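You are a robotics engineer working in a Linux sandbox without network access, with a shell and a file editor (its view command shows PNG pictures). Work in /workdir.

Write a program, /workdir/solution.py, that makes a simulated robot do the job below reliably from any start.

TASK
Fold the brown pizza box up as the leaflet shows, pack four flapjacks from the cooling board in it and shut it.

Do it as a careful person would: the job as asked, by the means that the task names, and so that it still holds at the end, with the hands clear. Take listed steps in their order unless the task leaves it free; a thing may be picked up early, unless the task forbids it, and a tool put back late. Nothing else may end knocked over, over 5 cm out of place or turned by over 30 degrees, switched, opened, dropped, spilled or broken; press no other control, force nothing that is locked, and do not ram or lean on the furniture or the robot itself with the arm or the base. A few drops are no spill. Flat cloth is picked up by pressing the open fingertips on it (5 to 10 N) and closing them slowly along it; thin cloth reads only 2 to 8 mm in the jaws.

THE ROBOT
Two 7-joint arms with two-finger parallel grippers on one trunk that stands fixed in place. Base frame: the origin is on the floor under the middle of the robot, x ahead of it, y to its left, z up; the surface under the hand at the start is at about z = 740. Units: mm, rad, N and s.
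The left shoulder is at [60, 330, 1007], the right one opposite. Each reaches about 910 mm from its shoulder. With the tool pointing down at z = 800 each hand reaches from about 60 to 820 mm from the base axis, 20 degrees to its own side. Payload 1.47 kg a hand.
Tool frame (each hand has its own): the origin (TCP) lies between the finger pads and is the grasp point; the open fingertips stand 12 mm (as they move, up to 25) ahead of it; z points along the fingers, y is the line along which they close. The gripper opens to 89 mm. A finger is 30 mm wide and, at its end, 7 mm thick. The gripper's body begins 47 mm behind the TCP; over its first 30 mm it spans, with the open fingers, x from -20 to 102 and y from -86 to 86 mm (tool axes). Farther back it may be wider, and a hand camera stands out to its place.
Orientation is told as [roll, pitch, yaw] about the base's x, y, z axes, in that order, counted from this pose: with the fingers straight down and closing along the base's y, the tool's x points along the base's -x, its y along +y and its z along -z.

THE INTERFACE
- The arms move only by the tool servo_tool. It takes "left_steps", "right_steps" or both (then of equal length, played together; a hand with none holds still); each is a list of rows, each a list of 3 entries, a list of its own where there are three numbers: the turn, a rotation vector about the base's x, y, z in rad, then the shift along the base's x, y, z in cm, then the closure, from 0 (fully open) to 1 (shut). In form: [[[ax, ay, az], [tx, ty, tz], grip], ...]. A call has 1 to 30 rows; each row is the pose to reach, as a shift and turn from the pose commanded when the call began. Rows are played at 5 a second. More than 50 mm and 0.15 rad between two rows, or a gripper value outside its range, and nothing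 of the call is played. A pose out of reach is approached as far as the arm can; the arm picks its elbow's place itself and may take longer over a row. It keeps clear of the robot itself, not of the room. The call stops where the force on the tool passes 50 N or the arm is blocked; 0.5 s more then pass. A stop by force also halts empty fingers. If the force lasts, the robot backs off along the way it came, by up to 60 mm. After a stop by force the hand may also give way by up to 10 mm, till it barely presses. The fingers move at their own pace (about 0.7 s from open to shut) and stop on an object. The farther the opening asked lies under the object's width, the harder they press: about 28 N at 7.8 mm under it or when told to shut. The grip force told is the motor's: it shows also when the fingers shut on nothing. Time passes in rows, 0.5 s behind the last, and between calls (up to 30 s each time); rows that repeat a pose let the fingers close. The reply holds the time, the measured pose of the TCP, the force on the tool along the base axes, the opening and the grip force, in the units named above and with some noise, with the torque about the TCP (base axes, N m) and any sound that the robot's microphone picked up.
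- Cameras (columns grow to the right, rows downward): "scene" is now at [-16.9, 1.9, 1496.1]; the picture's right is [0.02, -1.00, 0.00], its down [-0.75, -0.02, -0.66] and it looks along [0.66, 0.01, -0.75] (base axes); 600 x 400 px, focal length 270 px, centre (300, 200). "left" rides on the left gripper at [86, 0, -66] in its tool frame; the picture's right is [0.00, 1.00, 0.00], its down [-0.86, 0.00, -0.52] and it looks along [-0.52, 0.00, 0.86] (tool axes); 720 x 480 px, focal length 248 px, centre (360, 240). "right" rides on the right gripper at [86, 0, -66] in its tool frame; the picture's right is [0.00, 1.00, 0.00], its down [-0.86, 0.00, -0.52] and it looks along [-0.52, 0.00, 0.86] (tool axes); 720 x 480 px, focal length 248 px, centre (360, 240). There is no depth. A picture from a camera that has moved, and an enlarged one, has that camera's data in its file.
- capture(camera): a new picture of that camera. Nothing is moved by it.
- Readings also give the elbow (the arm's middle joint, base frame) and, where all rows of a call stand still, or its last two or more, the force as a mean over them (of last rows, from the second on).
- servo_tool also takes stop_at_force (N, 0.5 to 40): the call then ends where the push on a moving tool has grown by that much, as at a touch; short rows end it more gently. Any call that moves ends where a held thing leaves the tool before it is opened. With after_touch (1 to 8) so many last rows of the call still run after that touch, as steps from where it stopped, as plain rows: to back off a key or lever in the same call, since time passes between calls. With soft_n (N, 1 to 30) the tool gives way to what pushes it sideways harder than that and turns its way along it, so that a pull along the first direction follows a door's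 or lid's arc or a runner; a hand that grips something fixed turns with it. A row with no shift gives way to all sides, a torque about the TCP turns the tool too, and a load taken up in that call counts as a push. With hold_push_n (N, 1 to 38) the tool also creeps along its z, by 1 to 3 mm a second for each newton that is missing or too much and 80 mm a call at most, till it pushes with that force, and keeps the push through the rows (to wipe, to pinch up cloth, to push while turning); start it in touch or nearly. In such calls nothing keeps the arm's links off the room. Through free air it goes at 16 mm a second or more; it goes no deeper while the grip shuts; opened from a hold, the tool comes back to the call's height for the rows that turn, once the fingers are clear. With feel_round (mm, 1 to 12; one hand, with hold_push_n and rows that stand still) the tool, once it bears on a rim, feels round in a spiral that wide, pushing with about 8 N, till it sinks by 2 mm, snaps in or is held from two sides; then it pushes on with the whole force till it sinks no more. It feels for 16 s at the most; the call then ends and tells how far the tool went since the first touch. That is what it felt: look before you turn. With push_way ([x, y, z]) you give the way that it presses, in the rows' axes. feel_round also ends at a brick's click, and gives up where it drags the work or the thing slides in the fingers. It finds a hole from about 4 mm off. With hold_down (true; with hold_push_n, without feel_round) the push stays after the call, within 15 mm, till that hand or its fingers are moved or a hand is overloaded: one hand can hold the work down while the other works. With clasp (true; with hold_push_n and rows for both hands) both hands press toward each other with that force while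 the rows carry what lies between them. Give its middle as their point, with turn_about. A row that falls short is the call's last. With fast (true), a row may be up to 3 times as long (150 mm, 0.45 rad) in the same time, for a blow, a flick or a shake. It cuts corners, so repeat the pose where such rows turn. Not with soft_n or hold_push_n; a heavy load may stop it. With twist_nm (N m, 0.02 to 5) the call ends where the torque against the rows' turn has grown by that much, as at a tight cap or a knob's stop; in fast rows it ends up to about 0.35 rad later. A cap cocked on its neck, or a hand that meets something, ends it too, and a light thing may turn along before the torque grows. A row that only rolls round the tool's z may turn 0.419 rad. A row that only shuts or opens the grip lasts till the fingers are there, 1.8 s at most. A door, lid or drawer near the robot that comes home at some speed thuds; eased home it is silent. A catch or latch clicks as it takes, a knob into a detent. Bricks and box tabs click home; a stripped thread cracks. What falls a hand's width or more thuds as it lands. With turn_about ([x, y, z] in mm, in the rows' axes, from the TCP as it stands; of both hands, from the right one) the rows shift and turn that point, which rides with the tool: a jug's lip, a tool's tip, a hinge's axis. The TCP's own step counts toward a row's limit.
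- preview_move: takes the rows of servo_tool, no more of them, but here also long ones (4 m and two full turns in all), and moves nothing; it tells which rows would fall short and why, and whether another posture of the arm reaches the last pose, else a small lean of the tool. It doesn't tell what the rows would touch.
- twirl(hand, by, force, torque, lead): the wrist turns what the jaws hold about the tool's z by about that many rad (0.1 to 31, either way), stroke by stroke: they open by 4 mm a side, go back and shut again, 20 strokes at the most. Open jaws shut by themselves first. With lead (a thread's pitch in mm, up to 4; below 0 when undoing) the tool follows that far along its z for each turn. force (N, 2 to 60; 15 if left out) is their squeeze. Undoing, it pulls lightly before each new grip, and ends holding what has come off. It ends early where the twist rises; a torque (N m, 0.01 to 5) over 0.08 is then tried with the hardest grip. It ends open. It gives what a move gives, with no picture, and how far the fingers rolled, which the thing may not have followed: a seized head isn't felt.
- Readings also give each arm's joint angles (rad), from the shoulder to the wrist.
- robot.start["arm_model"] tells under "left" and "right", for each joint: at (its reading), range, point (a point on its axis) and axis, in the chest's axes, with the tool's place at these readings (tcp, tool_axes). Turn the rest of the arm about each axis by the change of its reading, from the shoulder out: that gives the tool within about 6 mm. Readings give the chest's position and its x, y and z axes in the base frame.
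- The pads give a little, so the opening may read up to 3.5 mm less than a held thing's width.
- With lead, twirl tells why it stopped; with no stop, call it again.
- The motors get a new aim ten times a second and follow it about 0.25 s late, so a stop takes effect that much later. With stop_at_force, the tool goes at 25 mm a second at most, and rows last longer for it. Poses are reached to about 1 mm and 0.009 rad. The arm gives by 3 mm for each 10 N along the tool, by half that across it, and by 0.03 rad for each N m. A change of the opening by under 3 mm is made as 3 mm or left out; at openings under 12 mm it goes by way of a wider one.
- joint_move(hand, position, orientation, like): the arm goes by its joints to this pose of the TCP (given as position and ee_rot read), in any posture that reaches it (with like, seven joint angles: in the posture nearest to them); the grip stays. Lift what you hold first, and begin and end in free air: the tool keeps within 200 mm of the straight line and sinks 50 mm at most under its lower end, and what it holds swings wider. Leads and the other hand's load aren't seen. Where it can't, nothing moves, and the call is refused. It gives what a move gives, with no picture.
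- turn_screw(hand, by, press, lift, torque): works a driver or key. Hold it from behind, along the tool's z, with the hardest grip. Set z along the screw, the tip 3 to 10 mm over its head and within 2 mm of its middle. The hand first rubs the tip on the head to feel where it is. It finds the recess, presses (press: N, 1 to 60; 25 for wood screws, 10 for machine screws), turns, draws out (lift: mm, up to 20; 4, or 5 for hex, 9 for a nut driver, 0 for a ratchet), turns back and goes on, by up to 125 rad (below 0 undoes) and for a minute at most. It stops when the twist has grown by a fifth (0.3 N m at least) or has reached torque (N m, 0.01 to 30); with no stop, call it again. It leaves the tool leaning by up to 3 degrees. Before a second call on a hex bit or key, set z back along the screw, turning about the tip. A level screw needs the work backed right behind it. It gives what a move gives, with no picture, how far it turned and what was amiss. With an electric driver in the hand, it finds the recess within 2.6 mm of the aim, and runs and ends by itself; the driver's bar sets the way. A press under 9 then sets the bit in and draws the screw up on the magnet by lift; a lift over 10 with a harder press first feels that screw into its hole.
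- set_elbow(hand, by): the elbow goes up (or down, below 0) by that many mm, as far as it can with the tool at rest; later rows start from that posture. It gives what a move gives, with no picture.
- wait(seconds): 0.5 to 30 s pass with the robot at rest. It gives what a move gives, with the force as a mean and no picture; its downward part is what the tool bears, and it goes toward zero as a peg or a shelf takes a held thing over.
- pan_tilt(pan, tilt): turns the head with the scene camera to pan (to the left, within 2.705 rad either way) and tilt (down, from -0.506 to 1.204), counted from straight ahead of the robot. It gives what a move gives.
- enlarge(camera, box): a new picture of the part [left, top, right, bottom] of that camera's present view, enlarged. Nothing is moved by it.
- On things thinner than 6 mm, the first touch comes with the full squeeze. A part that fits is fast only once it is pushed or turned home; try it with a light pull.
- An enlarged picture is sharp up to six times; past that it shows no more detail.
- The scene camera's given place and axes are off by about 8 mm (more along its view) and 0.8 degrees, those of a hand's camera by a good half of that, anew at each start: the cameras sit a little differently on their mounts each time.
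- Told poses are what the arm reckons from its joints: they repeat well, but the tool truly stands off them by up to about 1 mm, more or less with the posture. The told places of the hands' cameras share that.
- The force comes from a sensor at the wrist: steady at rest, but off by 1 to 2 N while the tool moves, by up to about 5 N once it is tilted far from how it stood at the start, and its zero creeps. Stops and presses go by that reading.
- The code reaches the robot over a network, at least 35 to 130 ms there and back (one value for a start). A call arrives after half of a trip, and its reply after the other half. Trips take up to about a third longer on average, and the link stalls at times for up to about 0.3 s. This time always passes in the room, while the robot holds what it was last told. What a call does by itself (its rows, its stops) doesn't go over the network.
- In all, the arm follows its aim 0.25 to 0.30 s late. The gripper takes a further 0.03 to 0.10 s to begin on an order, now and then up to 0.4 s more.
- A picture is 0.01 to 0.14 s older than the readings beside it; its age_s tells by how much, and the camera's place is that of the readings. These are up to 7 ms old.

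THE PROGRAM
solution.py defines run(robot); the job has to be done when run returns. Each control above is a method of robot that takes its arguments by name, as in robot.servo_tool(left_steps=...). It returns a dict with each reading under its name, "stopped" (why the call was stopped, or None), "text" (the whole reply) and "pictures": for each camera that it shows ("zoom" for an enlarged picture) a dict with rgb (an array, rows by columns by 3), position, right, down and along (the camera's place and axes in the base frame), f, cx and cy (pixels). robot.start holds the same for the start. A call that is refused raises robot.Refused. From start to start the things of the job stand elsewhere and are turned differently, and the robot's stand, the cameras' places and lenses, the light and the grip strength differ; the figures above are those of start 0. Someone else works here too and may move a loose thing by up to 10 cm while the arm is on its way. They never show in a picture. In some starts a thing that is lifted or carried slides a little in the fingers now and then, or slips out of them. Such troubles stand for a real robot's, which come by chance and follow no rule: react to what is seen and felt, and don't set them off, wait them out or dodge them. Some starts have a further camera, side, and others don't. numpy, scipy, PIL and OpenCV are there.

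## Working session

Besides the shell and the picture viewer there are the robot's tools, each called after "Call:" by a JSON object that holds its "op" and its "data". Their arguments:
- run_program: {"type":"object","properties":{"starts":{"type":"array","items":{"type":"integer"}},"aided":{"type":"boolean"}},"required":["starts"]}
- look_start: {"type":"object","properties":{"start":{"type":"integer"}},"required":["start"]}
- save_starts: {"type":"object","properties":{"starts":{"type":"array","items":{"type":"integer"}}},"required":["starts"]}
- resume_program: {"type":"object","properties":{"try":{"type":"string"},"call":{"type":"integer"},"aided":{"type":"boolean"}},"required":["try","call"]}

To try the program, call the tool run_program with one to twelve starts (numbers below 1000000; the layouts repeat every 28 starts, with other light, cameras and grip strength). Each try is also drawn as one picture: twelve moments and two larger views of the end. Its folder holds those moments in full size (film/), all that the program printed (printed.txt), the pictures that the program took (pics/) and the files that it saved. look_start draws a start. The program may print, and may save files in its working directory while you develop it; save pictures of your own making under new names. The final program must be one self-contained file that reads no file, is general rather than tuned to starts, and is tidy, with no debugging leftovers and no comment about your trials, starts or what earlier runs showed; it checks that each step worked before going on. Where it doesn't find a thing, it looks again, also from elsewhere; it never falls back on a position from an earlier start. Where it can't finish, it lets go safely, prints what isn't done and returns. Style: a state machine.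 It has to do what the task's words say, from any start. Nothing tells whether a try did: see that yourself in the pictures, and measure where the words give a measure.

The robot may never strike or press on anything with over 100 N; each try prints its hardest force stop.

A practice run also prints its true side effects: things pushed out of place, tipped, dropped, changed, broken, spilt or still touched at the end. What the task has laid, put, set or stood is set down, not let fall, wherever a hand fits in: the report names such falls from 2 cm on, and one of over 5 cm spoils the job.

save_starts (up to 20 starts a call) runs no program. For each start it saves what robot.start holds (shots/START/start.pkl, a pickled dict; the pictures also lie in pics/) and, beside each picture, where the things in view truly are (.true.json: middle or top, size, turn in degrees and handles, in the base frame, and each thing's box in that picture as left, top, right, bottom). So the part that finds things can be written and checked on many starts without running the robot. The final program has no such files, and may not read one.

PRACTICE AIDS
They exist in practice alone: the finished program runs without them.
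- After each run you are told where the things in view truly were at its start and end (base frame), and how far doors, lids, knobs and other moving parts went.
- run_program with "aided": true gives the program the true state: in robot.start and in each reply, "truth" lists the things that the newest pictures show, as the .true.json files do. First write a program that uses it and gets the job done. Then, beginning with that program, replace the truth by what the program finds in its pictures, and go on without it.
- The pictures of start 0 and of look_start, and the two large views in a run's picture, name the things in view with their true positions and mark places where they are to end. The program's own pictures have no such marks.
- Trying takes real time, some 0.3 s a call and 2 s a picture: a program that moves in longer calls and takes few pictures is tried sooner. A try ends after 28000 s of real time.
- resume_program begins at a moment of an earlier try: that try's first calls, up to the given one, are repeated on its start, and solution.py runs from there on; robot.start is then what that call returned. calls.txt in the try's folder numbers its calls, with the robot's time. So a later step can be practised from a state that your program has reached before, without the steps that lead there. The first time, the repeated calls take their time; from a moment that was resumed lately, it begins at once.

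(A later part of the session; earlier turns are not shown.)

```bash
cd /workdir; cat src/c_arms.py src/d_plans.py
```

```text
# ---------------------------------------------------------------- arms

OPEN = 88.8
FINGERS_DOWN = np.diag([-1.0, 1.0, -1.0])
NO_LEAN = np.zeros(3)
POSTURE = [-1.7, 1.2, 2.1, 2.1, -0.95, 1.9, 1.2]     # elbow out to the side, wrist in mid range


def swing(lean):
    return from_rotvec(np.radians(np.cross(UP, lean)))


class Pose(namedtuple('Pose', 'tcp facing lean width')):
    """A hand's pose: `facing` is the heading of its camera side, `lean` the way and angle that its body leans."""

    @classmethod
    def from_reading(cls, position, euler, width):
        axes = Rotation.from_euler('xyz', euler).as_matrix() @ FINGERS_DOWN
        body = -axes[:, 2]
        lean = way(heading(body)) * math.degrees(math.acos(min(body[2], 1)))
        return cls(vec(*position), heading(swing(lean).T @ axes[:, 0]), lean, width)

    @property
    def axes(self):
        return swing(self.lean) @ about(UP, self.facing - 180) @ FINGERS_DOWN

    def tip(self, finger=None):
        """The point between the fingertips, or the end of the pad that lies in the direction `finger`."""
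        axes = self.axes
        side = 0 if finger is None else np.sign(axes[:, 1] @ finger)
        length = np.interp(self.width, [0, 18, 44.8, 70, OPEN], [24.5, 25, 23.4, 18.7, 12.4])
        return self.tcp + axes @ vec(0, side * self.width / 2, length)

    def shifted(self, by):
        return self._replace(tcp=self.tcp + by)

    def opened(self, width):
        return self._replace(width=width)

    def tip_at(self, point, finger=None):
        return self.shifted(point - self.tip(finger))

    def rows_to(self, goal, step, turn):
        """Evenly spaced poses up to the goal. The facing never passes behind, where the wrist has its stop."""
        swept = math.hypot(goal.facing - self.facing, np.linalg.norm(goal.lean - self.lean))
        count = max(1, math.ceil(max(np.linalg.norm(goal.tcp - self.tcp) / step, swept / turn) - 1e-6))
        return [Pose(*[a + (b - a) * k / count for a, b in zip(self[:3], goal[:3])], goal.width)
                for k in range(1, count + 1)]


class Hand:
    def __init__(self, arms, name, side):
        self.arms, self.name, self.side = arms, name, side
        self.camera = Camera(0.5, 4)
        self.shoulder = vec(60, 330 * side, 1007)
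        self.parked = Pose(vec(370, 470 * side, 1050), 45 * side, NO_LEAN, OPEN)
        self.pose = self.aim = self.force = self.grip = None
        self.loaded = False

    def read(self, reply):
        self.pose = Pose.from_reading(*[reply[f'{self.name}_{key}'] for key in ('position', 'ee_rot', 'width')])
        self.force, self.grip = vec(*reply[f'{self.name}_force']), reply[f'{self.name}_grip_force']

    def take_stock(self):
        """Count further moves from where the hand is now."""
        self.aim = self.pose.opened(self.aim.width)

    def go(self, *poses, **options):
        return self.arms.go({self: poses}, **options)

    def overstretch(self, pose):
        """By how much the pose lies beyond the arm's reach."""
        tool = pose.axes[:, 2]
        wrist = pose.tcp - 246.8 * tool - self.shoulder
        along = wrist @ tool
        return math.hypot(along, np.linalg.norm(wrist - along * tool) - 76) - 640

    def within_reach(self, pose, finger=None):
        """The pose with as much more lean toward the shoulder as the arm needs to get its fingertips there."""
        home, tip = way(heading(self.shoulder - pose.tcp)), pose.tip(finger)
        for _ in range(45):
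            if self.overstretch(pose) < 0:
                break
            pose = pose._replace(lean=pose.lean + home).tip_at(tip, finger)
        return pose

    def pointing(self, point, facing, lean=NO_LEAN, width=0.0, finger=None):
        """The pose with the fingertips, or the pad that lies in the direction `finger`, at this point."""
        return self.within_reach(Pose(np.zeros(3), wrap(facing), lean, width).tip_at(point, finger), finger)

    def at(self, box, point, facing, toward=0, lean=0, width=0.0, finger=None):
        """The same with the point and all headings given in the box frame."""
        yaw = box['yaw']
        return self.pointing(box.world(point), facing + yaw, lean * way(toward + yaw), width,
                             None if finger is None else way(finger + yaw))

    def above(self, pose, height):
        """The pose raised until the fingertips are at least this high over the table."""
        return self.within_reach(pose.shifted(UP * max(0, TABLE + height - pose.tip()[2])))

    def via(self, pose, height):
        """A path to the pose that crosses at this height."""
        return [self.above(self.aim, height), self.above(pose, height), pose]

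    def press(self, force, rows=6, shift=0.0):
        """Press down with this force and keep it up while the other hand works."""
        self.go(self.aim.shifted(shift), dwell=rows - 1, hold_push_n=force, hold_down=True, push_way=[0, 0, -1])

    def hold(self, force, pull=0.0):
        """Press down on what is just below, and ease the sideways push that comes with it."""
        for _ in range(3):
            self.press(force)
            if self.force[2] > 0.7 * force:
                self.press(force, 4, 0.6 * (self.force * vec(1, 1, 0) + pull))
                return
        raise Trouble(f'the {self.name} hand finds nothing to hold down')

    def lift_off(self, height=45):
        width = self.aim.width
        lifted = self.within_reach(self.aim._replace(tcp=self.pose.tcp + UP * height))
        self.go(lifted.opened(min(width + 6, OPEN) if width else 0), step=15, dwell=1)
        self.take_stock()


class Arms:
    """Plays paths of poses on the robot and keeps the newest readings."""

    def __init__(self, robot):
        self.robot = robot
        self.left, self.right = self.hands = Hand(self, 'left', 1), Hand(self, 'right', -1)
        self.text = ''
        self.read(robot.start)
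        for hand in self.hands:
            hand.aim = hand.pose

    def read(self, reply):
        self.text = reply['text']
        for hand in self.hands:
            hand.read(reply)

    def take_posture(self):
        for hand in self.hands:
            pose = hand.parked.opened(hand.aim.width)
            euler = Rotation.from_matrix(pose.axes @ FINGERS_DOWN).as_euler('xyz')
            self.read(self.robot.joint_move(hand=hand.name, position=pose.tcp.tolist(),
                                            orientation=euler.tolist(), like=POSTURE))
            hand.aim = pose

    def go(self, paths, step=45, turn=8, dwell=0, **options):
        """Move the hands through their poses, `step` mm and `turn` degrees a row at most.

        Returns whether a touch asked for with stop_at_force ended the move.
        """
        rows = {hand: [row for a, b in zip([hand.aim, *poses], poses) for row in a.rows_to(b, step, turn)]
                for hand, poses in paths.items()}
        count = max(map(len, rows.values())) + dwell
        rows = {hand: path + path[-1:] * (count - len(path)) for hand, path in rows.items()}
        for first in range(0, count, 30):
            stopped = self.play({hand: path[first:first + 30] for hand, path in rows.items()}, options)
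            if not stopped:
                continue
            if 'stop_at_force' in options and 'changed by' in stopped:
                return True
            if 'held thing left' not in stopped or any(hand.loaded for hand in rows):
                raise Trouble(stopped.split(';')[0])
            first += int(re.search(r'row (\d+)', stopped)[1]) - 1
            return self.go({hand: path[first:] for hand, path in rows.items()}, step, turn, **options)
        return False

    def play(self, rows, options):
        steps = {f'{hand.name}_steps': [[to_rotvec(pose.axes @ hand.aim.axes.T).tolist(),
                                         ((pose.tcp - hand.aim.tcp) / 10).tolist(),
                                         float(np.clip(1 - pose.width / OPEN, 0, 1))] for pose in path]
                 for hand, path in rows.items()}
        reply = self.robot.servo_tool(**steps, **options)
        self.read(reply)
        short = []
        for hand, path in rows.items():
            hand.aim = path[-1]
            if reply['stopped']:
                hand.take_stock()
            elif 'hold_push_n' in options:
                hand.aim = hand.aim._replace(tcp=hand.pose.tcp)
            elif f'{hand.name} hand out of reach' in self.text and np.linalg.norm(hand.pose.tcp - hand.aim.tcp) > 8:
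                hand.take_stock()
                short.append(hand.name)
        if short:
            raise Trouble(f'the {short[0]} hand does not get there')
        return reply['stopped']
# ---------------------------------------------------------------- paths

WORK_YAW = 180
HAND_ROOM = vec((-150, 20, 0), (-150, 50, 0), (-137, 222, 0), (-15, -90, 0), (15, -90, 0))
PRESS_SPOTS = {'inner wall': (0, -160), 'flap': (0, 290), 'base': (0, -45), 'lid': (0, 225),
               **{f'{which} {name}': (sign * x, y) for which, sign in SIDES.items()
                  for name, x, y in (('side', 112, 0), ('front ear', 106, -108), ('back ear', 106, 105), ('wing', 97, 215))}}


def plan_route(room, box, left_most):
    """Places through which the box is slid to where it is worked on, clear of everything else.

    That place is as far to the left as there is room, and either well inside the table or so close to its edge
    that the near side and wing stick out over it.
    """
    work_x = max(room.edge + 165, 505) if room.edge < 390 else room.edge + 98
    xs = work_x + 10 * np.arange(-16, 20)
    xs = xs[(xs > room.edge + 70) & (xs < room.edge + 300)]
    spots = np.array([(x, y) for x in xs for y in np.arange(-380, 50, 10)])
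    shares = np.linspace(0, 1, 5)[:, None, None]
    outline = np.vstack([(piece + shares * (np.roll(piece, 1, 0) - piece)).reshape(-1, 3)
                         for piece in box.changed(x=0, y=0, yaw=0).pieces().values()])

    def crowding(points, yaw, wanted):
        clearance = room.clearance(spots[:, None] + (points @ about(UP, yaw).T)[:, :2]).min(1)
        return np.maximum(wanted - clearance, 0) ** 2

    turn = (WORK_YAW - box['yaw'] + 120) % 360 - 120
    yaws = box['yaw'] + turn * np.pad(np.linspace(0, 1, 2 + int(abs(turn) / 6)), 3, 'edge')
    hop = ((spots[:, None] - spots) ** 2).sum(2)
    hop = np.where(hop < 50 ** 2, hop / 50, 1e9)
    cost, parents = ((spots - vec(box['x'], box['y'])) ** 2).sum(1) / 10, []
    for yaw in yaws:
        total = cost[:, None] + hop
        parents.append(total.argmin(0))
        overhang = room.edge + 60 - (spots[:, 0] - 60 * sin(yaw))
        cost = total.min(0) + 3 * crowding(outline, yaw, 18) + np.maximum(overhang, 0) ** 2
    cost += (spots[:, 0] - work_x) ** 2 + 4 * abs(spots[:, 1] - left_most)
    cost += 10 * crowding(np.vstack([outline, HAND_ROOM]), WORK_YAW, 28)
    route, index = [], cost.argmin()
    for yaw, parent in zip(yaws[::-1], parents[::-1]):
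        route.insert(0, box.changed(x=spots[index, 0], y=spots[index, 1], yaw=yaw))
        index = parent[index]
    return route


def press_spots(arms, room, stroke):
    """The best places on the flat panels for the left and the right hand to slide the box along, if there are any."""
    box, best = stroke[0], (-math.inf, None)
    if abs(stroke[-1]['yaw'] - box['yaw']) > 76:
        return None
    spots = [vec(*spot, 0) for name, spot in PRESS_SPOTS.items() if abs(box[name]) + abs(box[PANELS[name].parent]) < 4]
    tracks = [np.array([place.world(spot) for place in stroke]) for spot in spots]
    for left, right in itertools.permutations(range(len(spots)), 2):
        gap = tracks[left] - tracks[right]
        stretch = max(np.linalg.norm((tracks[k] - hand.shoulder)[:, :2], axis=1).max()
                      for k, hand in zip((left, right), arms.hands))
        inset = min(tracks[left][:, 0].min(), tracks[right][:, 0].min()) - room.edge
        if np.linalg.norm(gap[0]) > 210 and gap[:, 1].min() > 130 and inset > 25 and stretch < 770:
            score = np.linalg.norm(gap[0]) + min(gap[:, 1].min(), 280) + min(inset, 60) - 2 * max(stretch - 680, 0)
            best = max(best, (score, (left, right)), key=lambda entry: entry[0])
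    return best[1] and [spots[k] for k in best[1]]


class Crease:
    """Poses of a hand in the plane across a crease, u outward from it and z up. The outer pad does the work."""

    def __init__(self, hand, box, name, offset, facing):
        panel = PANELS[name]
        self.hand, self.facing, self.length = hand, facing + box['yaw'], panel.length
        self.origin = box.world((*(panel.crease[:2] + offset), 0))
        self.out = box.axes @ panel.out

    def pose(self, u, z, lean=3, width=OPEN):
        return self.hand.pointing(self.origin + u * self.out + z * UP, self.facing, lean * self.out, width, self.out)

    def arc(self, angle, radius, lean=3):
        return self.pose(radius * cos(angle), radius * sin(angle), lean)

    def on_face(self, angle, radius, width=OPEN):
        """The pad's end on the outer face of the panel when that stands at this angle."""
        half = CARD / 2
        return self.pose(radius * cos(angle) + half * sin(angle), half + radius * sin(angle) - half * cos(angle),
                         width=width)

    def feel_table(self, u, via):
        """Touch the table beside the panel's edge and count heights from there; beyond its edge, go a little deeper."""
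        self.hand.go(*self.hand.via(self.pose(u, 6), via))
        touched = self.hand.go(self.pose(u, -3.5), step=2, stop_at_force=3)
        depth = (self.hand.pose.tip(self.out) - self.origin)[2]
        if depth > 3:
            raise Trouble('a finger lands on something beside the box')
        self.origin = self.origin + UP * depth
        return touched

    def lean_on_edge(self, force, dig):
        """Slide the pad against the panel's edge; returns the u at which it pushes with this force."""
        resting, u = self.hand.force, self.length - 0.8 * force
        self.hand.go(self.pose(self.length + 4, -dig), self.pose(u, -dig), self.pose(u, 2.2), step=4, dwell=1)
        return u - np.clip((force - (self.hand.force - resting) @ self.out) / 1.1, -3, 4)
```

```bash
cd /workdir; cat src/e_job.py; cat dev/harness.py dev/r2.py
```

```text
# ---------------------------------------------------------------- the job

State = Enum('State', 'SURVEY ALIGN SIDES EARS FRONT RAISE_LID LID_FLAPS PACK SHUT DONE')


class Job:
    def __init__(self, robot):
        self.robot = robot
        self.arms = Arms(robot)
        self.left, self.right = self.arms.hands
        self.head = Camera(0.8, 8)
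        self.box = Box()
        self.room = None

    # ---- looking

    def see(self, hand):
        return View(hand.camera, self.robot.capture(camera=hand.name)['pictures'][hand.name])

    def overview(self):
        return View(self.head, self.robot.capture(camera='scene')['pictures']['scene'])

    def close_up(self, overview, points):
        """The part of the head camera's view that holds these points, enlarged."""
        pixels = overview.project(points)
        corners = np.clip([pixels.min(0) - 12, pixels.max(0) + 12], 0, overview.shape[::-1])
        return View(self.head, self.robot.enlarge(camera='scene', box=corners.ravel().tolist())['pictures']['zoom'])

    def over(self, hand, point, facing, height):
        """A pose from which the hand's camera has this point in its clear view."""
        tip = vec(*point[:2], TABLE + height) + way(facing) * (0.38 * height - 60)
        tip[0] = min(tip[0], self.room.edge + 220, 600)
        tip[1] = hand.side * max(hand.side * tip[1], -200)
        return hand.pointing(tip, facing, width=OPEN)

    def locate(self, *hands, folds=()):
        """Find the box anew with the cameras of these hands, from where they are."""
        views = [self.see(hand) for hand in hands]
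        box, outlines = fit(views, self.box, folds)
        if not agree(outlines):
            raise Trouble('the box is not where it was')
        self.box = box
        return views

    def measure(self, views, *names):
        raise NotImplementedError

    def inspect(self, hand, spot, facing, *names):
        """Look down on the box from over this spot and measure the named folds."""
        hand.go(*hand.via(hand.at(self.box, (*spot, 130), facing, width=OPEN), 75))
        self.measure(self.locate(hand), *names)

    def survey(self):
        """Find the blank and the free table round it, and learn from the blank how the cameras sit."""
        self.arms.take_posture()
        self.arms.read(self.robot.pan_tilt(pan=0.0, tilt=0.85))
        overview = self.overview()
        self.box, _ = fit([overview], search(overview, self.box, range(0, 360, 4))[0])
        self.room = Room(overview, self.box)
        views = [overview, self.close_up(overview, self.box.corners())]
        middle = self.box.world((0, 60, 0))
        for hand in self.right, self.left:
            for facing, aside, height in (90, 150, 190), (0, 20, 250), (-90, -110, 150):
                hand.go(self.over(hand, middle + vec(0, aside * hand.side, 0), facing * hand.side, height))
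                views.append(self.see(hand))
            hand.go(hand.parked)
        self.box, outlines = fit(views, self.box, cameras=[self.head, self.left.camera, self.right.camera],
                                 reaches=(40, 14, 6, 3))
        if not all(agree([outline]) for outline in outlines[1:]):
            raise Trouble('the views of the blank do not agree')
        self.room = Room(overview, self.box)
        return State.ALIGN

    # ---- sliding the blank to its place

    def align(self):
        for _ in range(8):
            route = plan_route(self.room, self.box, -90)
            off = route[-1].world((0, 0, 0)) - self.box.world((0, 0, 0))
            if abs(off[0]) < 9 and abs(off[1]) < 15 and abs(wrap(self.box['yaw'] - WORK_YAW)) < 4:
                return State.SIDES
            self.slide([self.box] + route)
        raise Trouble('the blank does not come to its place')

    def slide(self, route):
        """Slide the blank under both hands along as much of the route as one stroke allows."""
        while not (spots := press_spots(self.arms, self.room, route)):
            route = route[:-1]
            if len(route) < 2:
                raise Trouble('there is no place on the blank for both hands')

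        def pressing(hand, place, height):
            facing = 90 * hand.side + place['yaw'] - (route[0]['yaw'] + route[-1]['yaw']) / 2
            spot = place.world(spots[self.arms.hands.index(hand)] + UP * (CARD + 15 * sin(10) + height))
            return hand.pointing(spot - 15 * way(facing), facing, 10 * way(facing))

        hands = self.arms.hands
        self.arms.go({hand: hand.via(pressing(hand, self.box, 70), 90) for hand in hands})
        self.locate(*hands)
        if np.linalg.norm(self.box.world((0, 60, 0)) - route[0].world((0, 60, 0))) > 15:
            return
        self.arms.go({hand: [pressing(hand, self.box, 6)] for hand in hands})
        heights = {}
        for hand in hands:
            if not hand.go(pressing(hand, self.box, -6), step=2, stop_at_force=3):
                raise Trouble('a hand misses the blank')
            heights[hand] = hand.pose.tip()[2] - pressing(hand, self.box, 0).tip()[2] - 3
        self.arms.go({hand: [pressing(hand, self.box, heights[hand])] for hand in hands}, dwell=1)
        for place in np.array_split(route[1:], math.ceil(len(route) / 8)):
            for hand in hands:
                heights[hand] -= np.clip((9 - hand.force[2]) / 3.3, -2, 2)
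            self.arms.go({hand: [pressing(hand, step, heights[hand]) for step in place] for hand in hands}, step=20)
        self.box = route[-1]
        self.arms.go({hand: [pressing(hand, self.box, 8), pressing(hand, self.box, 90)] for hand in hands})
        self.locate(*hands)

    # ---- folding the tray

    def hold_down(self, hand, spot, width, force, pull=0, lean=20):
        """Press a flat panel onto the table, the hand leaning away from the other one."""
        facing = FRONT if hand is self.left else BACK

        def pose():
            return hand.at(self.box, (*spot, CARD + 3 + 15 * sin(lean)), facing, facing, lean, width)

        hand.go(*hand.via(hand.above(pose(), 75), 85))
        self.locate(*self.arms.hands)
        hand.go(hand.above(pose(), 50), pose(), step=25)
        hand.hold(force, pull)

    def fold_up(self, name, offset, facing, peak, seconds, width=OPEN):
        """Fold a panel that lies flat with the right hand, so far over that it springs back to where it should be."""
        hand, crease = self.right, Crease(self.right, self.box, name, offset, facing)
        length, radius = crease.length, crease.length - 10
        if self.box[name] < 20:
            on_table = crease.feel_table(length + 8, 70)
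            u = crease.lean_on_edge(12.5, 0.5)
            hand.go(crease.pose(u, 2), *[crease.arc(angle, u) for angle in (11, 22, 33, 44)], step=6, dwell=3)
            if not on_table:
                crease = Crease(hand, self.box, name, offset, facing)
            hand.go(crease.pose(length + 2, 22), crease.pose(length + 5, 15), crease.pose(length + 5, 2), step=10)
        else:
            hand.go(*hand.via(crease.pose(length + 5, 2), 70))
        hand.go(crease.pose(length - 6, 2, 8), *[crease.arc(a, length - 8, 15) for a in np.linspace(15, 56, 6)], step=14)
        hand.go(crease.pose(13, radius - 4, 10, (OPEN + width) / 2),
                *[crease.on_face(angle, radius, width) for angle in np.linspace(90, peak, 6)], step=8, dwell=2)
        for _ in range(2):
            short = crease.on_face(peak, radius, width).tcp - hand.pose.tcp
            hand.go(hand.aim.shifted(short), dwell=2)
        hand.go(hand.aim, dwell=5 * seconds)
        hand.go(*[crease.on_face(a, r, width) for a, r in ((peak - 18, radius), (100, radius + 4), (75, radius + 6))],
                crease.pose(25, 75, width=width), step=15)

    def fold_sides(self):
        for which, sign in SIDES.items():
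            name = f'{which} side'
            self.right.go(*self.right.via(self.right.at(self.box, (0, 70, 130), BACK, width=OPEN), 75))
            self.hold_down(self.left, (-15 * sign, -50), 50, 37, 4 * sign * self.box.axes[:, 0])
            self.locate(self.right)
            self.fold_up(name, (0, 35), BACK, 152, 6)
            self.box = self.box.changed(**{name: 88, f'{which} front ear': -25, f'{which} back ear': -25})
            self.inspect(self.right, (0, 70), BACK, name)
            if which == 'far':
                self.left.lift_off()
        return State.EARS

    def fold_ear(self, hand, sign, end, peak):
        """Sweep a closed finger round the ear's crease."""
        def pose(angle, z=9):
            along, face = vec(-sin(angle), cos(angle)), vec(cos(angle), sin(angle))
            x, y = vec(82, 73) + 40 * along + face * (13.5 * abs(face[0]) + 15 * abs(face[1]) + 1.5)
            return hand.at(self.box, (sign * x, end * y, z), BACK * end)

        hand.go(*hand.via(pose(-55), 75))
        hand.go(*[pose(angle) for angle in np.linspace(-30, peak, 12)], step=16, dwell=22)
        hand.go(*[pose(angle) for angle in (peak - 20, peak - 40, 100, 80, 60)], pose(60, 85), step=25)

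    def fold_ears(self):
        for which, sign in SIDES.items():
            self.fold_ear(self.right, sign, 1, 166)
            self.box = self.box.changed(**{f'{which} back ear': 90})
        self.inspect(self.right, (0, 70), BACK, 'far back ear', 'near back ear')
        self.left.lift_off(60)
        self.left.go(self.left.at(self.box, (0, -130, 130), FRONT, width=OPEN))
        self.hold_down(self.right, (0, 30), 50, 30, lean=30)
        self.locate(self.left)
        for which, sign in SIDES.items():
            self.fold_ear(self.left, sign, -1, 152)
            self.box = self.box.changed(**{f'{which} front ear': 83})
        self.inspect(self.left, (0, -90), FRONT, 'far front ear', 'near front ear')
        return State.FRONT

    def raise_front(self):
        """Lift the long front panel by its edge, lightly enough that only the crease at the base gives."""
        hand, crease = self.left, Crease(self.left, self.box, 'front wall', (0, 0), FAR)
        crease.length = length = 101
        crease.feel_table(length + 8, 70)
        u = crease.lean_on_edge(5, 0)

        def arc(angle, lean=3, deeper=0):
            radius = u - deeper - min(1.5, angle / 12)
            return crease.pose(radius * cos(angle) + 1.5 * sin(angle), 1 + u * sin(angle), lean)

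        hand.go(*[arc(angle) for angle in (4, 8, 12, 15, 15, 11, 7, 4)], arc(3, deeper=-2), arc(2, deeper=-4),
                crease.pose(length + 3, 4), crease.pose(length + 3, 1), crease.pose(u, 1), step=8)
        hand.go(*[arc(a, 3 + min(a, 27), a / 6) for a in np.linspace(4, 70, 14)], step=14, dwell=6)
        hand.go(crease.pose(85, 75, 30), crease.pose(length + 12, 70, 30), step=20)
        self.box = self.box.changed(**{'front wall': 30})

    def roll_front(self):
        """Stand the front wall up, back it with one finger and roll the inner wall over with the other."""
        hand = self.left

        def pose(point, lean, width=0.0):
            return hand.at(self.box, (0, *point), FAR, FRONT, lean, width, BACK)

        def raising(angle, radius):
            return pose(vec(-76.5 - radius * cos(angle) - 7 * sin(angle), 1.5 + radius * sin(angle) - 7 * cos(angle)), 50)

        def rolling(slope):
            along, face = vec(cos(slope), sin(slope)), vec(-sin(slope), cos(slope))
            hinge, radius = (vec(-76.5, 49.6), 30) if slope >= 0 else (vec(-69.6, 49.6), np.interp(slope, [-60, 0], [36, 23]))
            point = hinge + radius * along + 1.5 * face
            span = point - vec(np.interp(slope, [-80, -50], [-79, -83]), np.interp(slope, [-70, 20], [16, 35]))
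            lean = min(50, heading(span))
            return pose(point + face * max(0, 7 * sin(slope - lean)), lean, np.linalg.norm(span))

        hand.go(pose((-195, 60), 45), pose((-185, 24), 50), raising(20, 85))
        hand.go(*[raising(angle, np.interp(angle, [50, 80], [85, 78])) for angle in range(30, 91, 10)], step=14)
        hand.go(*[rolling(slope) for slope in (90, 75, 60, 45)], step=6, turn=4.5, dwell=1)
        hand.go(*[rolling(slope) for slope in (30, 15, *range(0, -81, -10))], step=3, turn=3, dwell=1)
        hand.go(pose((-73, 16), 0), step=5, dwell=5)
        if hand.pose.width > 13:
            raise Trouble('the inner wall does not roll over')

    def latch(self):
        """Press the wall top down while the pinch lets the tabs find their slots."""
        left, right = self.left, self.right
        right.lift_off(70)
        right.go(*[right.at(self.box, point, BACK, NEAR, 40) for point in ((70, 20, 100), (70, -73, 85), (66, -73, 63))])
        for force in 10, 22, 32:
            right.press(force)
        clicks = 0
        for width in 14, 18, 22, 26:
            left.go(left.aim.opened(width), dwell=2)
            clicks += self.arms.text.count('click')
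            if clicks >= 2:
                break
        left.go(left.aim.opened(30), dwell=2)
        right.lift_off(50)
        right.go(right.at(self.box, (70, 60, 120), BACK, NEAR, 20, OPEN))
        left.lift_off(70)
        return clicks

    def fold_front(self):
        self.left.go(self.left.at(self.box, (0, -140, 130), FAR, width=OPEN))
        self.locate(self.left)
        self.raise_front()
        self.measure([self.see(self.left)], 'front wall')
        self.roll_front()
        self.latch()
        self.box = self.box.changed(**{name: 90 for name in ('front wall', 'wall top', 'inner wall', 'far side',
                                                             'near side', 'far front ear', 'near front ear')})
        self.inspect(self.right, (0, 70), BACK, 'front wall')
        return State.RAISE_LID

# ================= dev harness
import builtins, pickle, json, base64, traceback, time, zlib
np.set_printoptions(precision=1, suppress=True, linewidth=200)
_LOG = open('log.txt', 'w'); _TR = open('trace.txt', 'w')
def print(*a): builtins.print(*a, file=_LOG, flush=True); builtins.print(*a, file=_TR, flush=True)
def short(n): return n.replace('brown pizza box', '').strip().replace('right', 'near').replace('left', 'far').replace('lid wing', 'wing').replace('lid flap', 'flap') or 'box'
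class Spy:
    def __init__(s, robot, n=0):
        s.r = robot; s.start = robot.start; s.n = n; s.Refused = robot.Refused; s.t = robot.start.get('time_s', 0); s.parts = {}; s.jacks = []; s.fresh = {}; s.meta = []
    def __getattr__(s, name):
        f = getattr(s.r, name)
        def call(**kw):
            r = f(**kw); s.n += 1; s.t = r.get('time_s', s.t)
            j = s.__dict__.get('job')
            where = [x.name for x in traceback.extract_stack()[:-1] if x.name not in ('go', 'play', 'call', 'run', 'logged', '<listcomp>', '<module>', '_run_code', '_run_module_code', 'run_path', '_run_module_as_main')][-3:]
            if r.get('truth') is not None and r.get('pictures'):
                s.fresh = {short(t['name']): t for t in r['truth'] if t['name'] != 'flapjack'}; s.parts.update(s.fresh)
                s.jacks = [t for t in r['truth'] if t['name'] == 'flapjack']
            if r.get('pictures') and name in ('capture', 'enlarge'):
                s.meta.append(dict(n=s.n, cam=kw['camera'], kind=list(r['pictures'])[0], truth=r.get('truth'), box=dict(j.box.values), state=str(getattr(j, 'state', '')), where=where,
                                   mounts={k: c.mount.tolist() for k, c in (('scene', j.head), ('left', j.left.camera), ('right', j.right.camera))}))
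                json.dump(s.meta, open('meta.json', 'w'), default=float)
            elif 'left_position' in r:
                out = [f'  {s.n} t={s.t:.0f}', '/'.join(where)]
                for h in ('left', 'right'):
                    p = Pose.from_reading(*[r[f'{h}_{k}'] for k in ('position', 'ee_rot', 'width')])
                    out += [h[0].upper() + ('*' if f'{h}_steps' in kw else ' '), j.box.local(p.tip()), 'w%.1f g%.0f' % (p.width, r[h + '_grip_force']), 'F', vec(*r[h + '_force']) @ j.box.axes]
                builtins.print(*out, file=_TR, flush=True)
            x = ' | '.join(l for l in r['text'].split('\n') if l.startswith(('heard', 'stopped')) or 'out of reach' in l or 'click' in l or 'thud' in l)
            if x and 'changed by' not in x: print('   !', s.n, '/'.join(where), x[:230])
            return r
        return call
    def vs(s, box, tag=''):
        t = s.fresh.get('box'); out = [f'#{s.n} t={s.t:.0f}', tag, '(%.0f %.0f %.1f)' % (box['x'], box['y'], box['yaw'] % 360)]
        if t: out.append('err (%.1f %.1f %.1f) tilt %s' % (box['x'] - t['centre'][0], box['y'] - t['centre'][1], wrap(box['yaw'] - t['yaw']), t['tilt']))
        out += ['%s %.0f/%.0f' % (''.join(w[0] for w in k.split()[:-1]) + k.split()[-1], box[k], v['now']) for k, v in s.fresh.items() if 'now' in v and (abs(v['now'] - box[k]) > 2.5)]
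        print(*out)
SNAPS = {}
def snapshot(job, spy, tag):
    d = dict(n=spy.n, box=job.box.values, cams=[dict(c.__dict__) for c in (job.head, job.left.camera, job.right.camera)],
             room=job.room and dict(edge=job.room.edge, distance=np.round(job.room.distance).astype(np.int16)), aims=[tuple(h.aim) for h in job.arms.hands],
             extra={k: v for k, v in job.__dict__.items() if isinstance(v, (int, float, str, Counter))})
    SNAPS[tag] = (spy.n, base64.b64encode(zlib.compress(pickle.dumps(d))).decode())
    json.dump(SNAPS, open('snaps.json', 'w'))
def restore(job, spy, blob):
    d = pickle.loads(zlib.decompress(base64.b64decode(blob)))
    spy.n = d['n']; job.box = Box(**d['box']); job.__dict__.update(d['extra'])
    for c, v in zip((job.head, job.left.camera, job.right.camera), d['cams']): c.__dict__.update(v)
    job.room = Room.__new__(Room); job.room.edge = d['room']['edge']; job.room.distance = d['room']['distance'].astype(np.float32)
    for h, a in zip(job.arms.hands, d['aims']): h.aim = Pose(*a)
def watch(job, spy, *names):
    for name in names:
        def logged(*a, _f=getattr(job, name), _n=name, **k):
            try: return _f(*a, **k)
            finally: spy.vs(job.box, traceback.extract_stack()[-2].name + ':' + _n)
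        setattr(job, name, logged)
def resumed(robot, n=None, **box):
    spy = Spy(robot); job = spy.job = Job(spy); restore(job, spy, SNAP[1])
    if n:
        spy.n = n
        for h in job.arms.hands: h.aim = h.pose
    job.box = job.box.changed(**box)
    return spy, job
def angles(spy, cam, tag, *names):
    spy.capture(camera=cam); t = spy.fresh.get('box', {})
    print('     ', tag, {n: v['now'] for n, v in spy.fresh.items() if 'now' in v and (not names or n in names)}, t.get('centre'), t.get('yaw'), t.get('tilt'))
SNAP = None
def run(robot):
    spy = Spy(robot); job = spy.job = Job(spy)
    def measure(views, *names):
        job.box = job.box.changed(**{n: t['now'] for n, t in spy.fresh.items() if 'now' in t and (n in names or 'ear' in n)})
    job.measure = measure
    watch(job, spy, 'locate', 'survey')
    steps = {State.SURVEY: job.survey, State.ALIGN: job.align, State.SIDES: job.fold_sides, State.EARS: job.fold_ears, State.FRONT: job.fold_front}
    state = State.SURVEY
    if SNAP: restore(job, spy, SNAP[1]); state = State[SNAP[0]]
    try:
        while state in steps:
            job.state = state.name; print('==', state.name, spy.n, 't=%.0f' % spy.t)
            state = steps[state]()
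            spy.r.wait(seconds=0.5); spy.n += 1
            snapshot(job, spy, state.name)
    except Exception:
        print(traceback.format_exc()[-700:])
    job.overview(); spy.vs(job.box, 'end')
    print({k: v['now'] for k, v in spy.parts.items() if 'now' in v})
```

```bash
cd /workdir; cat dev/lib.py | head -160
```

```text
import json, math
import numpy as np
from scipy.spatial.transform import Rotation as Rot
R0 = np.diag([-1.0, 1.0, -1.0])
def rx(d): return Rot.from_euler('x', d, degrees=True).as_matrix()
def ry(d): return Rot.from_euler('y', d, degrees=True).as_matrix()
def rz(d): return Rot.from_euler('z', d, degrees=True).as_matrix()
def V(*a): return np.array(a, float)
def rotv(v): return Rot.from_rotvec(v).as_matrix()
def logr(R): return Rot.from_matrix(R).as_rotvec()
def gw(w): return float(np.clip(1 - w / 88.8, 0, 1))
np.set_printoptions(precision=1, suppress=True, linewidth=200)
class Bot:
    def __init__(s, robot):
        s.r = robot; s.last = robot.start
        s.cmd = {}
        for h in ('left', 'right'):
            p, R = s.meas(h)
            s.cmd[h] = [p, R, gw(s.last[h + '_width']) if s.last[h + '_width'] > 1.5 else 1.0]
        s.parts = {}
        s.note(s.last)
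    def note(s, r):
        for t in r.get('truth') or []:
            if t['name'] != 'flapjack': s.parts[t['name'].replace('brown pizza box', '').strip() or 'box'] = dict(t, t=s.last['time_s'])
    def meas(s, h):
        return np.array(s.last[h + '_position'], float), Rot.from_euler('xyz', s.last[h + '_ee_rot']).as_matrix() @ R0
    def F(s, h): return np.array(s.last[h + '_force'], float)
    def path(s, h, wps, v, w):
        p, R, g = s.cmd[h]; out = []
        for wp in wps:
            p1 = p if wp[0] is None else np.array(wp[0], float)
            R1 = R if len(wp) < 2 or wp[1] is None else wp[1]
            g1 = g if len(wp) < 3 or wp[2] is None else wp[2]
            rv = logr(R1 @ R.T)
            n = max(1, int(np.ceil(max(np.linalg.norm(p1 - p) / v, np.linalg.norm(rv) / w) - 1e-6)))
            for i in range(1, n + 1):
                out.append((p + (p1 - p) * i / n, rotv(rv * i / n) @ R, g1))
            p, R, g = p1, R1, g1
        return out
    def go(s, left=None, right=None, v=40, w=0.13, **kw):
        P = {h: s.path(h, x, v, w) for h, x in (('left', left), ('right', right)) if x}
        n = max(len(x) for x in P.values())
        for h in P: P[h] += [P[h][-1]] * (n - len(P[h]))
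        k = 0
        while k < n:
            a = {}
            for h in P:
                p, R, g = s.cmd[h]
                a[h + '_steps'] = [[logr(R1 @ R.T).tolist(), ((p1 - p) / 10).tolist(), float(g1)] for p1, R1, g1 in P[h][k:k + 30]]
            s.last = s.r.servo_tool(**a, **kw)
            st = s.last['stopped']
            for h in P:
                s.cmd[h] = list(P[h][k:k + 30][-1])
                p, R = s.meas(h)
                if st or 'hold_push_n' in kw or 'soft_n' in kw:
                    s.cmd[h][0] = p
                    if st or 'soft_n' in kw: s.cmd[h][1] = R
                elif h + ' hand out of reach' in s.last['text']:
                    print('  off', h, p, s.cmd[h][0], s.extra()); raise SystemExit
            if st and 'held thing left' in st and not getattr(s, 'carry', False):
                print('  (left)', st)
                rest = {h: P[h][k:] for h in P}
                j = min(int(np.argmin([np.linalg.norm(x[0] - s.cmd[h][0]) for x in rest[h][:int(st.split()[3]) + 1]])) for h in P)
                return s.go(**{h: rest[h][min(j + 1, len(rest[h]) - 1):] for h in P}, v=v, w=w, **kw)
            if st:
                if 'stop_at_force' not in kw: print('  stopped:', st)
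                break
            e = s.extra()
            if e: print('  ', e)
            k += 30
        return s.last
    def extra(s):
        return ' | '.join(l for l in s.last['text'].split('\n') if not l.startswith(('time_s', 'left_', 'right_', 'chest', 'head pan', 'left joints', 'right joints', 'stops so far')))
    def show(s, tag='', hands=('left', 'right')):
        print(tag, 't=%.1f' % s.last['time_s'], *[f"{h[0]}: p{s.meas(h)[0]} F{s.F(h)} w{s.last[h+'_width']}" for h in hands])
    def cap(s, cam):
        r = s.r.capture(camera=cam); s.note(r); return r['pictures'][cam]
    def zoom(s, cam, box):
        r = s.r.enlarge(camera=cam, box=[float(x) for x in box]); s.note(r); s.zr = r; return r['pictures']['zoom']
def proj(c, P):
    d = np.asarray(P, float) - c['position']
    z = d @ c['along']
    return np.stack([c['cx'] + c['f'] * (d @ c['right']) / z, c['cy'] + c['f'] * (d @ c['down']) / z], -1)
def boxframe(b):
    t = b.parts['box']; R = rz(t['yaw']); c = V(t['centre'][0], t['centre'][1], 740)
    return (lambda x, y, z=0: c + R @ V(x, y, z)), R
class Arm:
    def __init__(s, m):
        s.q0 = np.array(m['at']); s.pt = np.array(m['point']); s.ax = np.array(m['axis'])
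        s.ax /= np.linalg.norm(s.ax, axis=1)[:, None]
        s.lo, s.hi = np.array(m['range']).T
        s.tcp = np.array(m['tcp']); s.R = np.array(m['tool_axes']).T
    def fk(s, q):
        R = np.eye(3); t = V(0, 0, 1007); pts = []; axs = []
        Rs = Rot.from_rotvec(s.ax * (q - s.q0)[:, None]).as_matrix()
        for i in range(7):
            pts.append(R @ s.pt[i] + t); axs.append(R @ s.ax[i])
            t = t + R @ (s.pt[i] - Rs[i] @ s.pt[i]); R = R @ Rs[i]
        return R @ s.tcp + t, R @ s.R, np.array(pts), np.array(axs)
    def ik(s, p, R, q, pref=None, it=60):
        q = np.array(q, float)
        for k in range(it):
            pp, RR, pts, axs = s.fk(q)
            e = np.r_[(p - pp) / 300, logr(R @ RR.T)]
            J = np.vstack([np.cross(axs, pp - pts).T / 300, axs.T])
            Ji = J.T @ np.linalg.inv(J @ J.T + 1e-3 * np.eye(6))
            dq = Ji @ e
            if pref is not None and k < it - 10:
                dq += (np.eye(7) - Ji @ J) @ (0.3 * V(1, 1, 1, 0, 0.5, 0, 0) * (pref - q))
            elif np.linalg.norm(e) < 1e-4: break
            q = q + dq * min(1, 0.4 / (np.abs(dq).max() + 1e-9))
            q[:6] = np.clip(q[:6], s.lo[:6], s.hi[:6])
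        q[6] = (q[6] + np.pi) % (2 * np.pi) - np.pi
        return q, np.linalg.norm(e)
PREF = V(-0.6, 0.7, 1.2, 1.7, -0.6, 1.2, 0)
def tool(cam, lean_dir=0, lean=0):
    ax = V(-math.sin(math.radians(lean_dir)), math.cos(math.radians(lean_dir)), 0)
    return rotv(ax * math.radians(lean)) @ rz(cam - 180) @ R0
def jm(b, h, p, R):
    q, e = Arm(b.r.start['arm_model'][h] if 'arm_model' in b.r.start else ARM[h]).ik(p, R, PREF, PREF)
    b.last = b.r.joint_move(hand=h, position=list(map(float, p)), orientation=Rot.from_matrix(R @ R0.T).as_euler('xyz').tolist(), like=q.tolist())
    b.cmd[h][0], b.cmd[h][1] = np.array(p, float), R
    print('jm', h, np.round(q, 2).tolist(), round(e, 3), b.last[h + '_joint angles'], b.extra())
def ang(b, cam='scene', zoom=None):
    b.seen = {}
    r = b.r.capture(camera=cam); b.note(r)
    s = ' '.join(f"{t['name'][16:]}={t['now']:.0f}" for t in r['truth'] if 'now' in t)
    t = b.parts['box']; print('   ', s, '| box', t['centre'], t['yaw'], t['tilt'])
    if zoom:
        c = r['pictures'][cam]; u = proj(c, V(*t['centre']) + V(0, 0, 20)); k = zoom
        b.zoom(cam, [u[0] - k, u[1] - k / 1.5, u[0] + k, u[1] + k / 1.5])
ARM = {'left': {'at': [0.64769, -0.39898, -0.27192, 2.13314, -0.10612, 1.39574, -2.72638], 'range': [[-3.05433, 3.05433], [-2.02458, 2.05949], [-3.05433, 3.05433], [-0.05236, 3.15905], [-3.05433, 3.05433], [-1.65806, 3.10669], [-3.05433, 3.05433]], 'point': [[60.0, 330.0, 0.0], [60.0, 330.0, 0.0], [-30.8, 398.7, 270.0], [14.9, 381.8, 289.6], [339.2, 248.0, 305.6], [339.2, 248.0, 305.6], [408.7, 217.4, 208.6]], 'axis': [[0.0, 0.0, -1.0], [0.6033, 0.7975, 0.0], [0.3098, -0.2343, -0.9215], [0.3837, 0.9176, -0.1044], [-0.9011, 0.3967, 0.1748], [0.4029, 0.9152, 0.0], [0.0007, -0.0003, 1.0]], 'slides': [False, False, False, False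, False, False, False], 'tcp': [408.6, 217.5, 58.8], 'tool_axes': [[-1.0, -0.0006, 0.0007], [-0.0006, 1.0, 0.0003], [-0.0007, 0.0003, -1.0]]}, 'right': {'at': [1.45421, -0.32812, -0.89099, 2.10085, -0.26599, 1.2617, -2.46877], 'range': [[-3.05433, 3.05433], [-2.02458, 2.05949], [-3.05433, 3.05433], [-0.05236, 3.15905], [-3.05433, 3.05433], [-1.65806, 3.10669], [-3.05433, 3.05433]], 'point': [[60.0, -330.0, 0.0], [60.0, -330.0, 0.0], [49.0, -423.8, 277.4], [93.2, -397.5, 288.0], [378.9, -196.0, 255.2], [378.9, -196.0, 255.2], [438.4, -148.6, 158.2]], 'axis': [[0.0, 0.0, 1.0], [-0.9932, 0.1163, 0.0], [-0.0375, -0.3201, 0.9466], [-0.5387, 0.8043, 0.2507], [0.7451, 0.5937, -0.3038], [-0.6231, 0.7821, 0.0002], [0.0003, 0.0005, -1.0]], 'slides': [False, False, False, False, False, False, False], 'tcp': [438.4, -148.5, 8.4], 'tool_axes': [[-1.0, 0.0002, -0.0003], [0.0002, 1.0, 0.0005], [0.0003, 0.0005, -1.0]]}}
import builtins
_LOG = open('log.txt', 'w')
def print(*a): builtins.print(*a, file=_LOG, flush=True)
def reach(w):
    return float(np.interp(w, [0, 18, 44.8, 70, 88.8], [24.5, 25.0, 23.4, 18.7, 12.4]))
def fing(p, R, w, side):
    """TCP that puts the inner tip edge of finger side (+-1 along tool y) at p."""
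    return p - R @ V(0, side * w / 2, reach(w))
def angs(b, keys, cam='scene', zoom=None):
    r = b.r.capture(camera=cam); b.note(r); t = b.parts['box']
    seen = {x['name'][16:]: x['now'] for x in r['truth'] if 'now' in x}
    print('      ', {k: seen.get(k) for k in keys} if keys else seen, t['centre'], t['yaw'], t['tilt'])
    if zoom:
        c = r['pictures'][cam]; u = proj(c, V(*t['centre']) + V(0, 0, 20)); k = zoom
        b.zoom(cam, [u[0] - k, u[1] - k / 1.5, u[0] + k, u[1] + k / 1.5])
def hold(b, h, n):
    b.go(**{h: [(None,)] * 8}, hold_push_n=n, hold_down=True, push_way=[0, 0, -1])
    for k in range(2):
        F = b.F(h) * V(1, 1, 0)
        b.go(**{h: [(b.cmd[h][0] + F * 0.3,)] * 3}, hold_push_n=n, hold_down=True, push_way=[0, 0, -1]); b.show('hold', [h])
```

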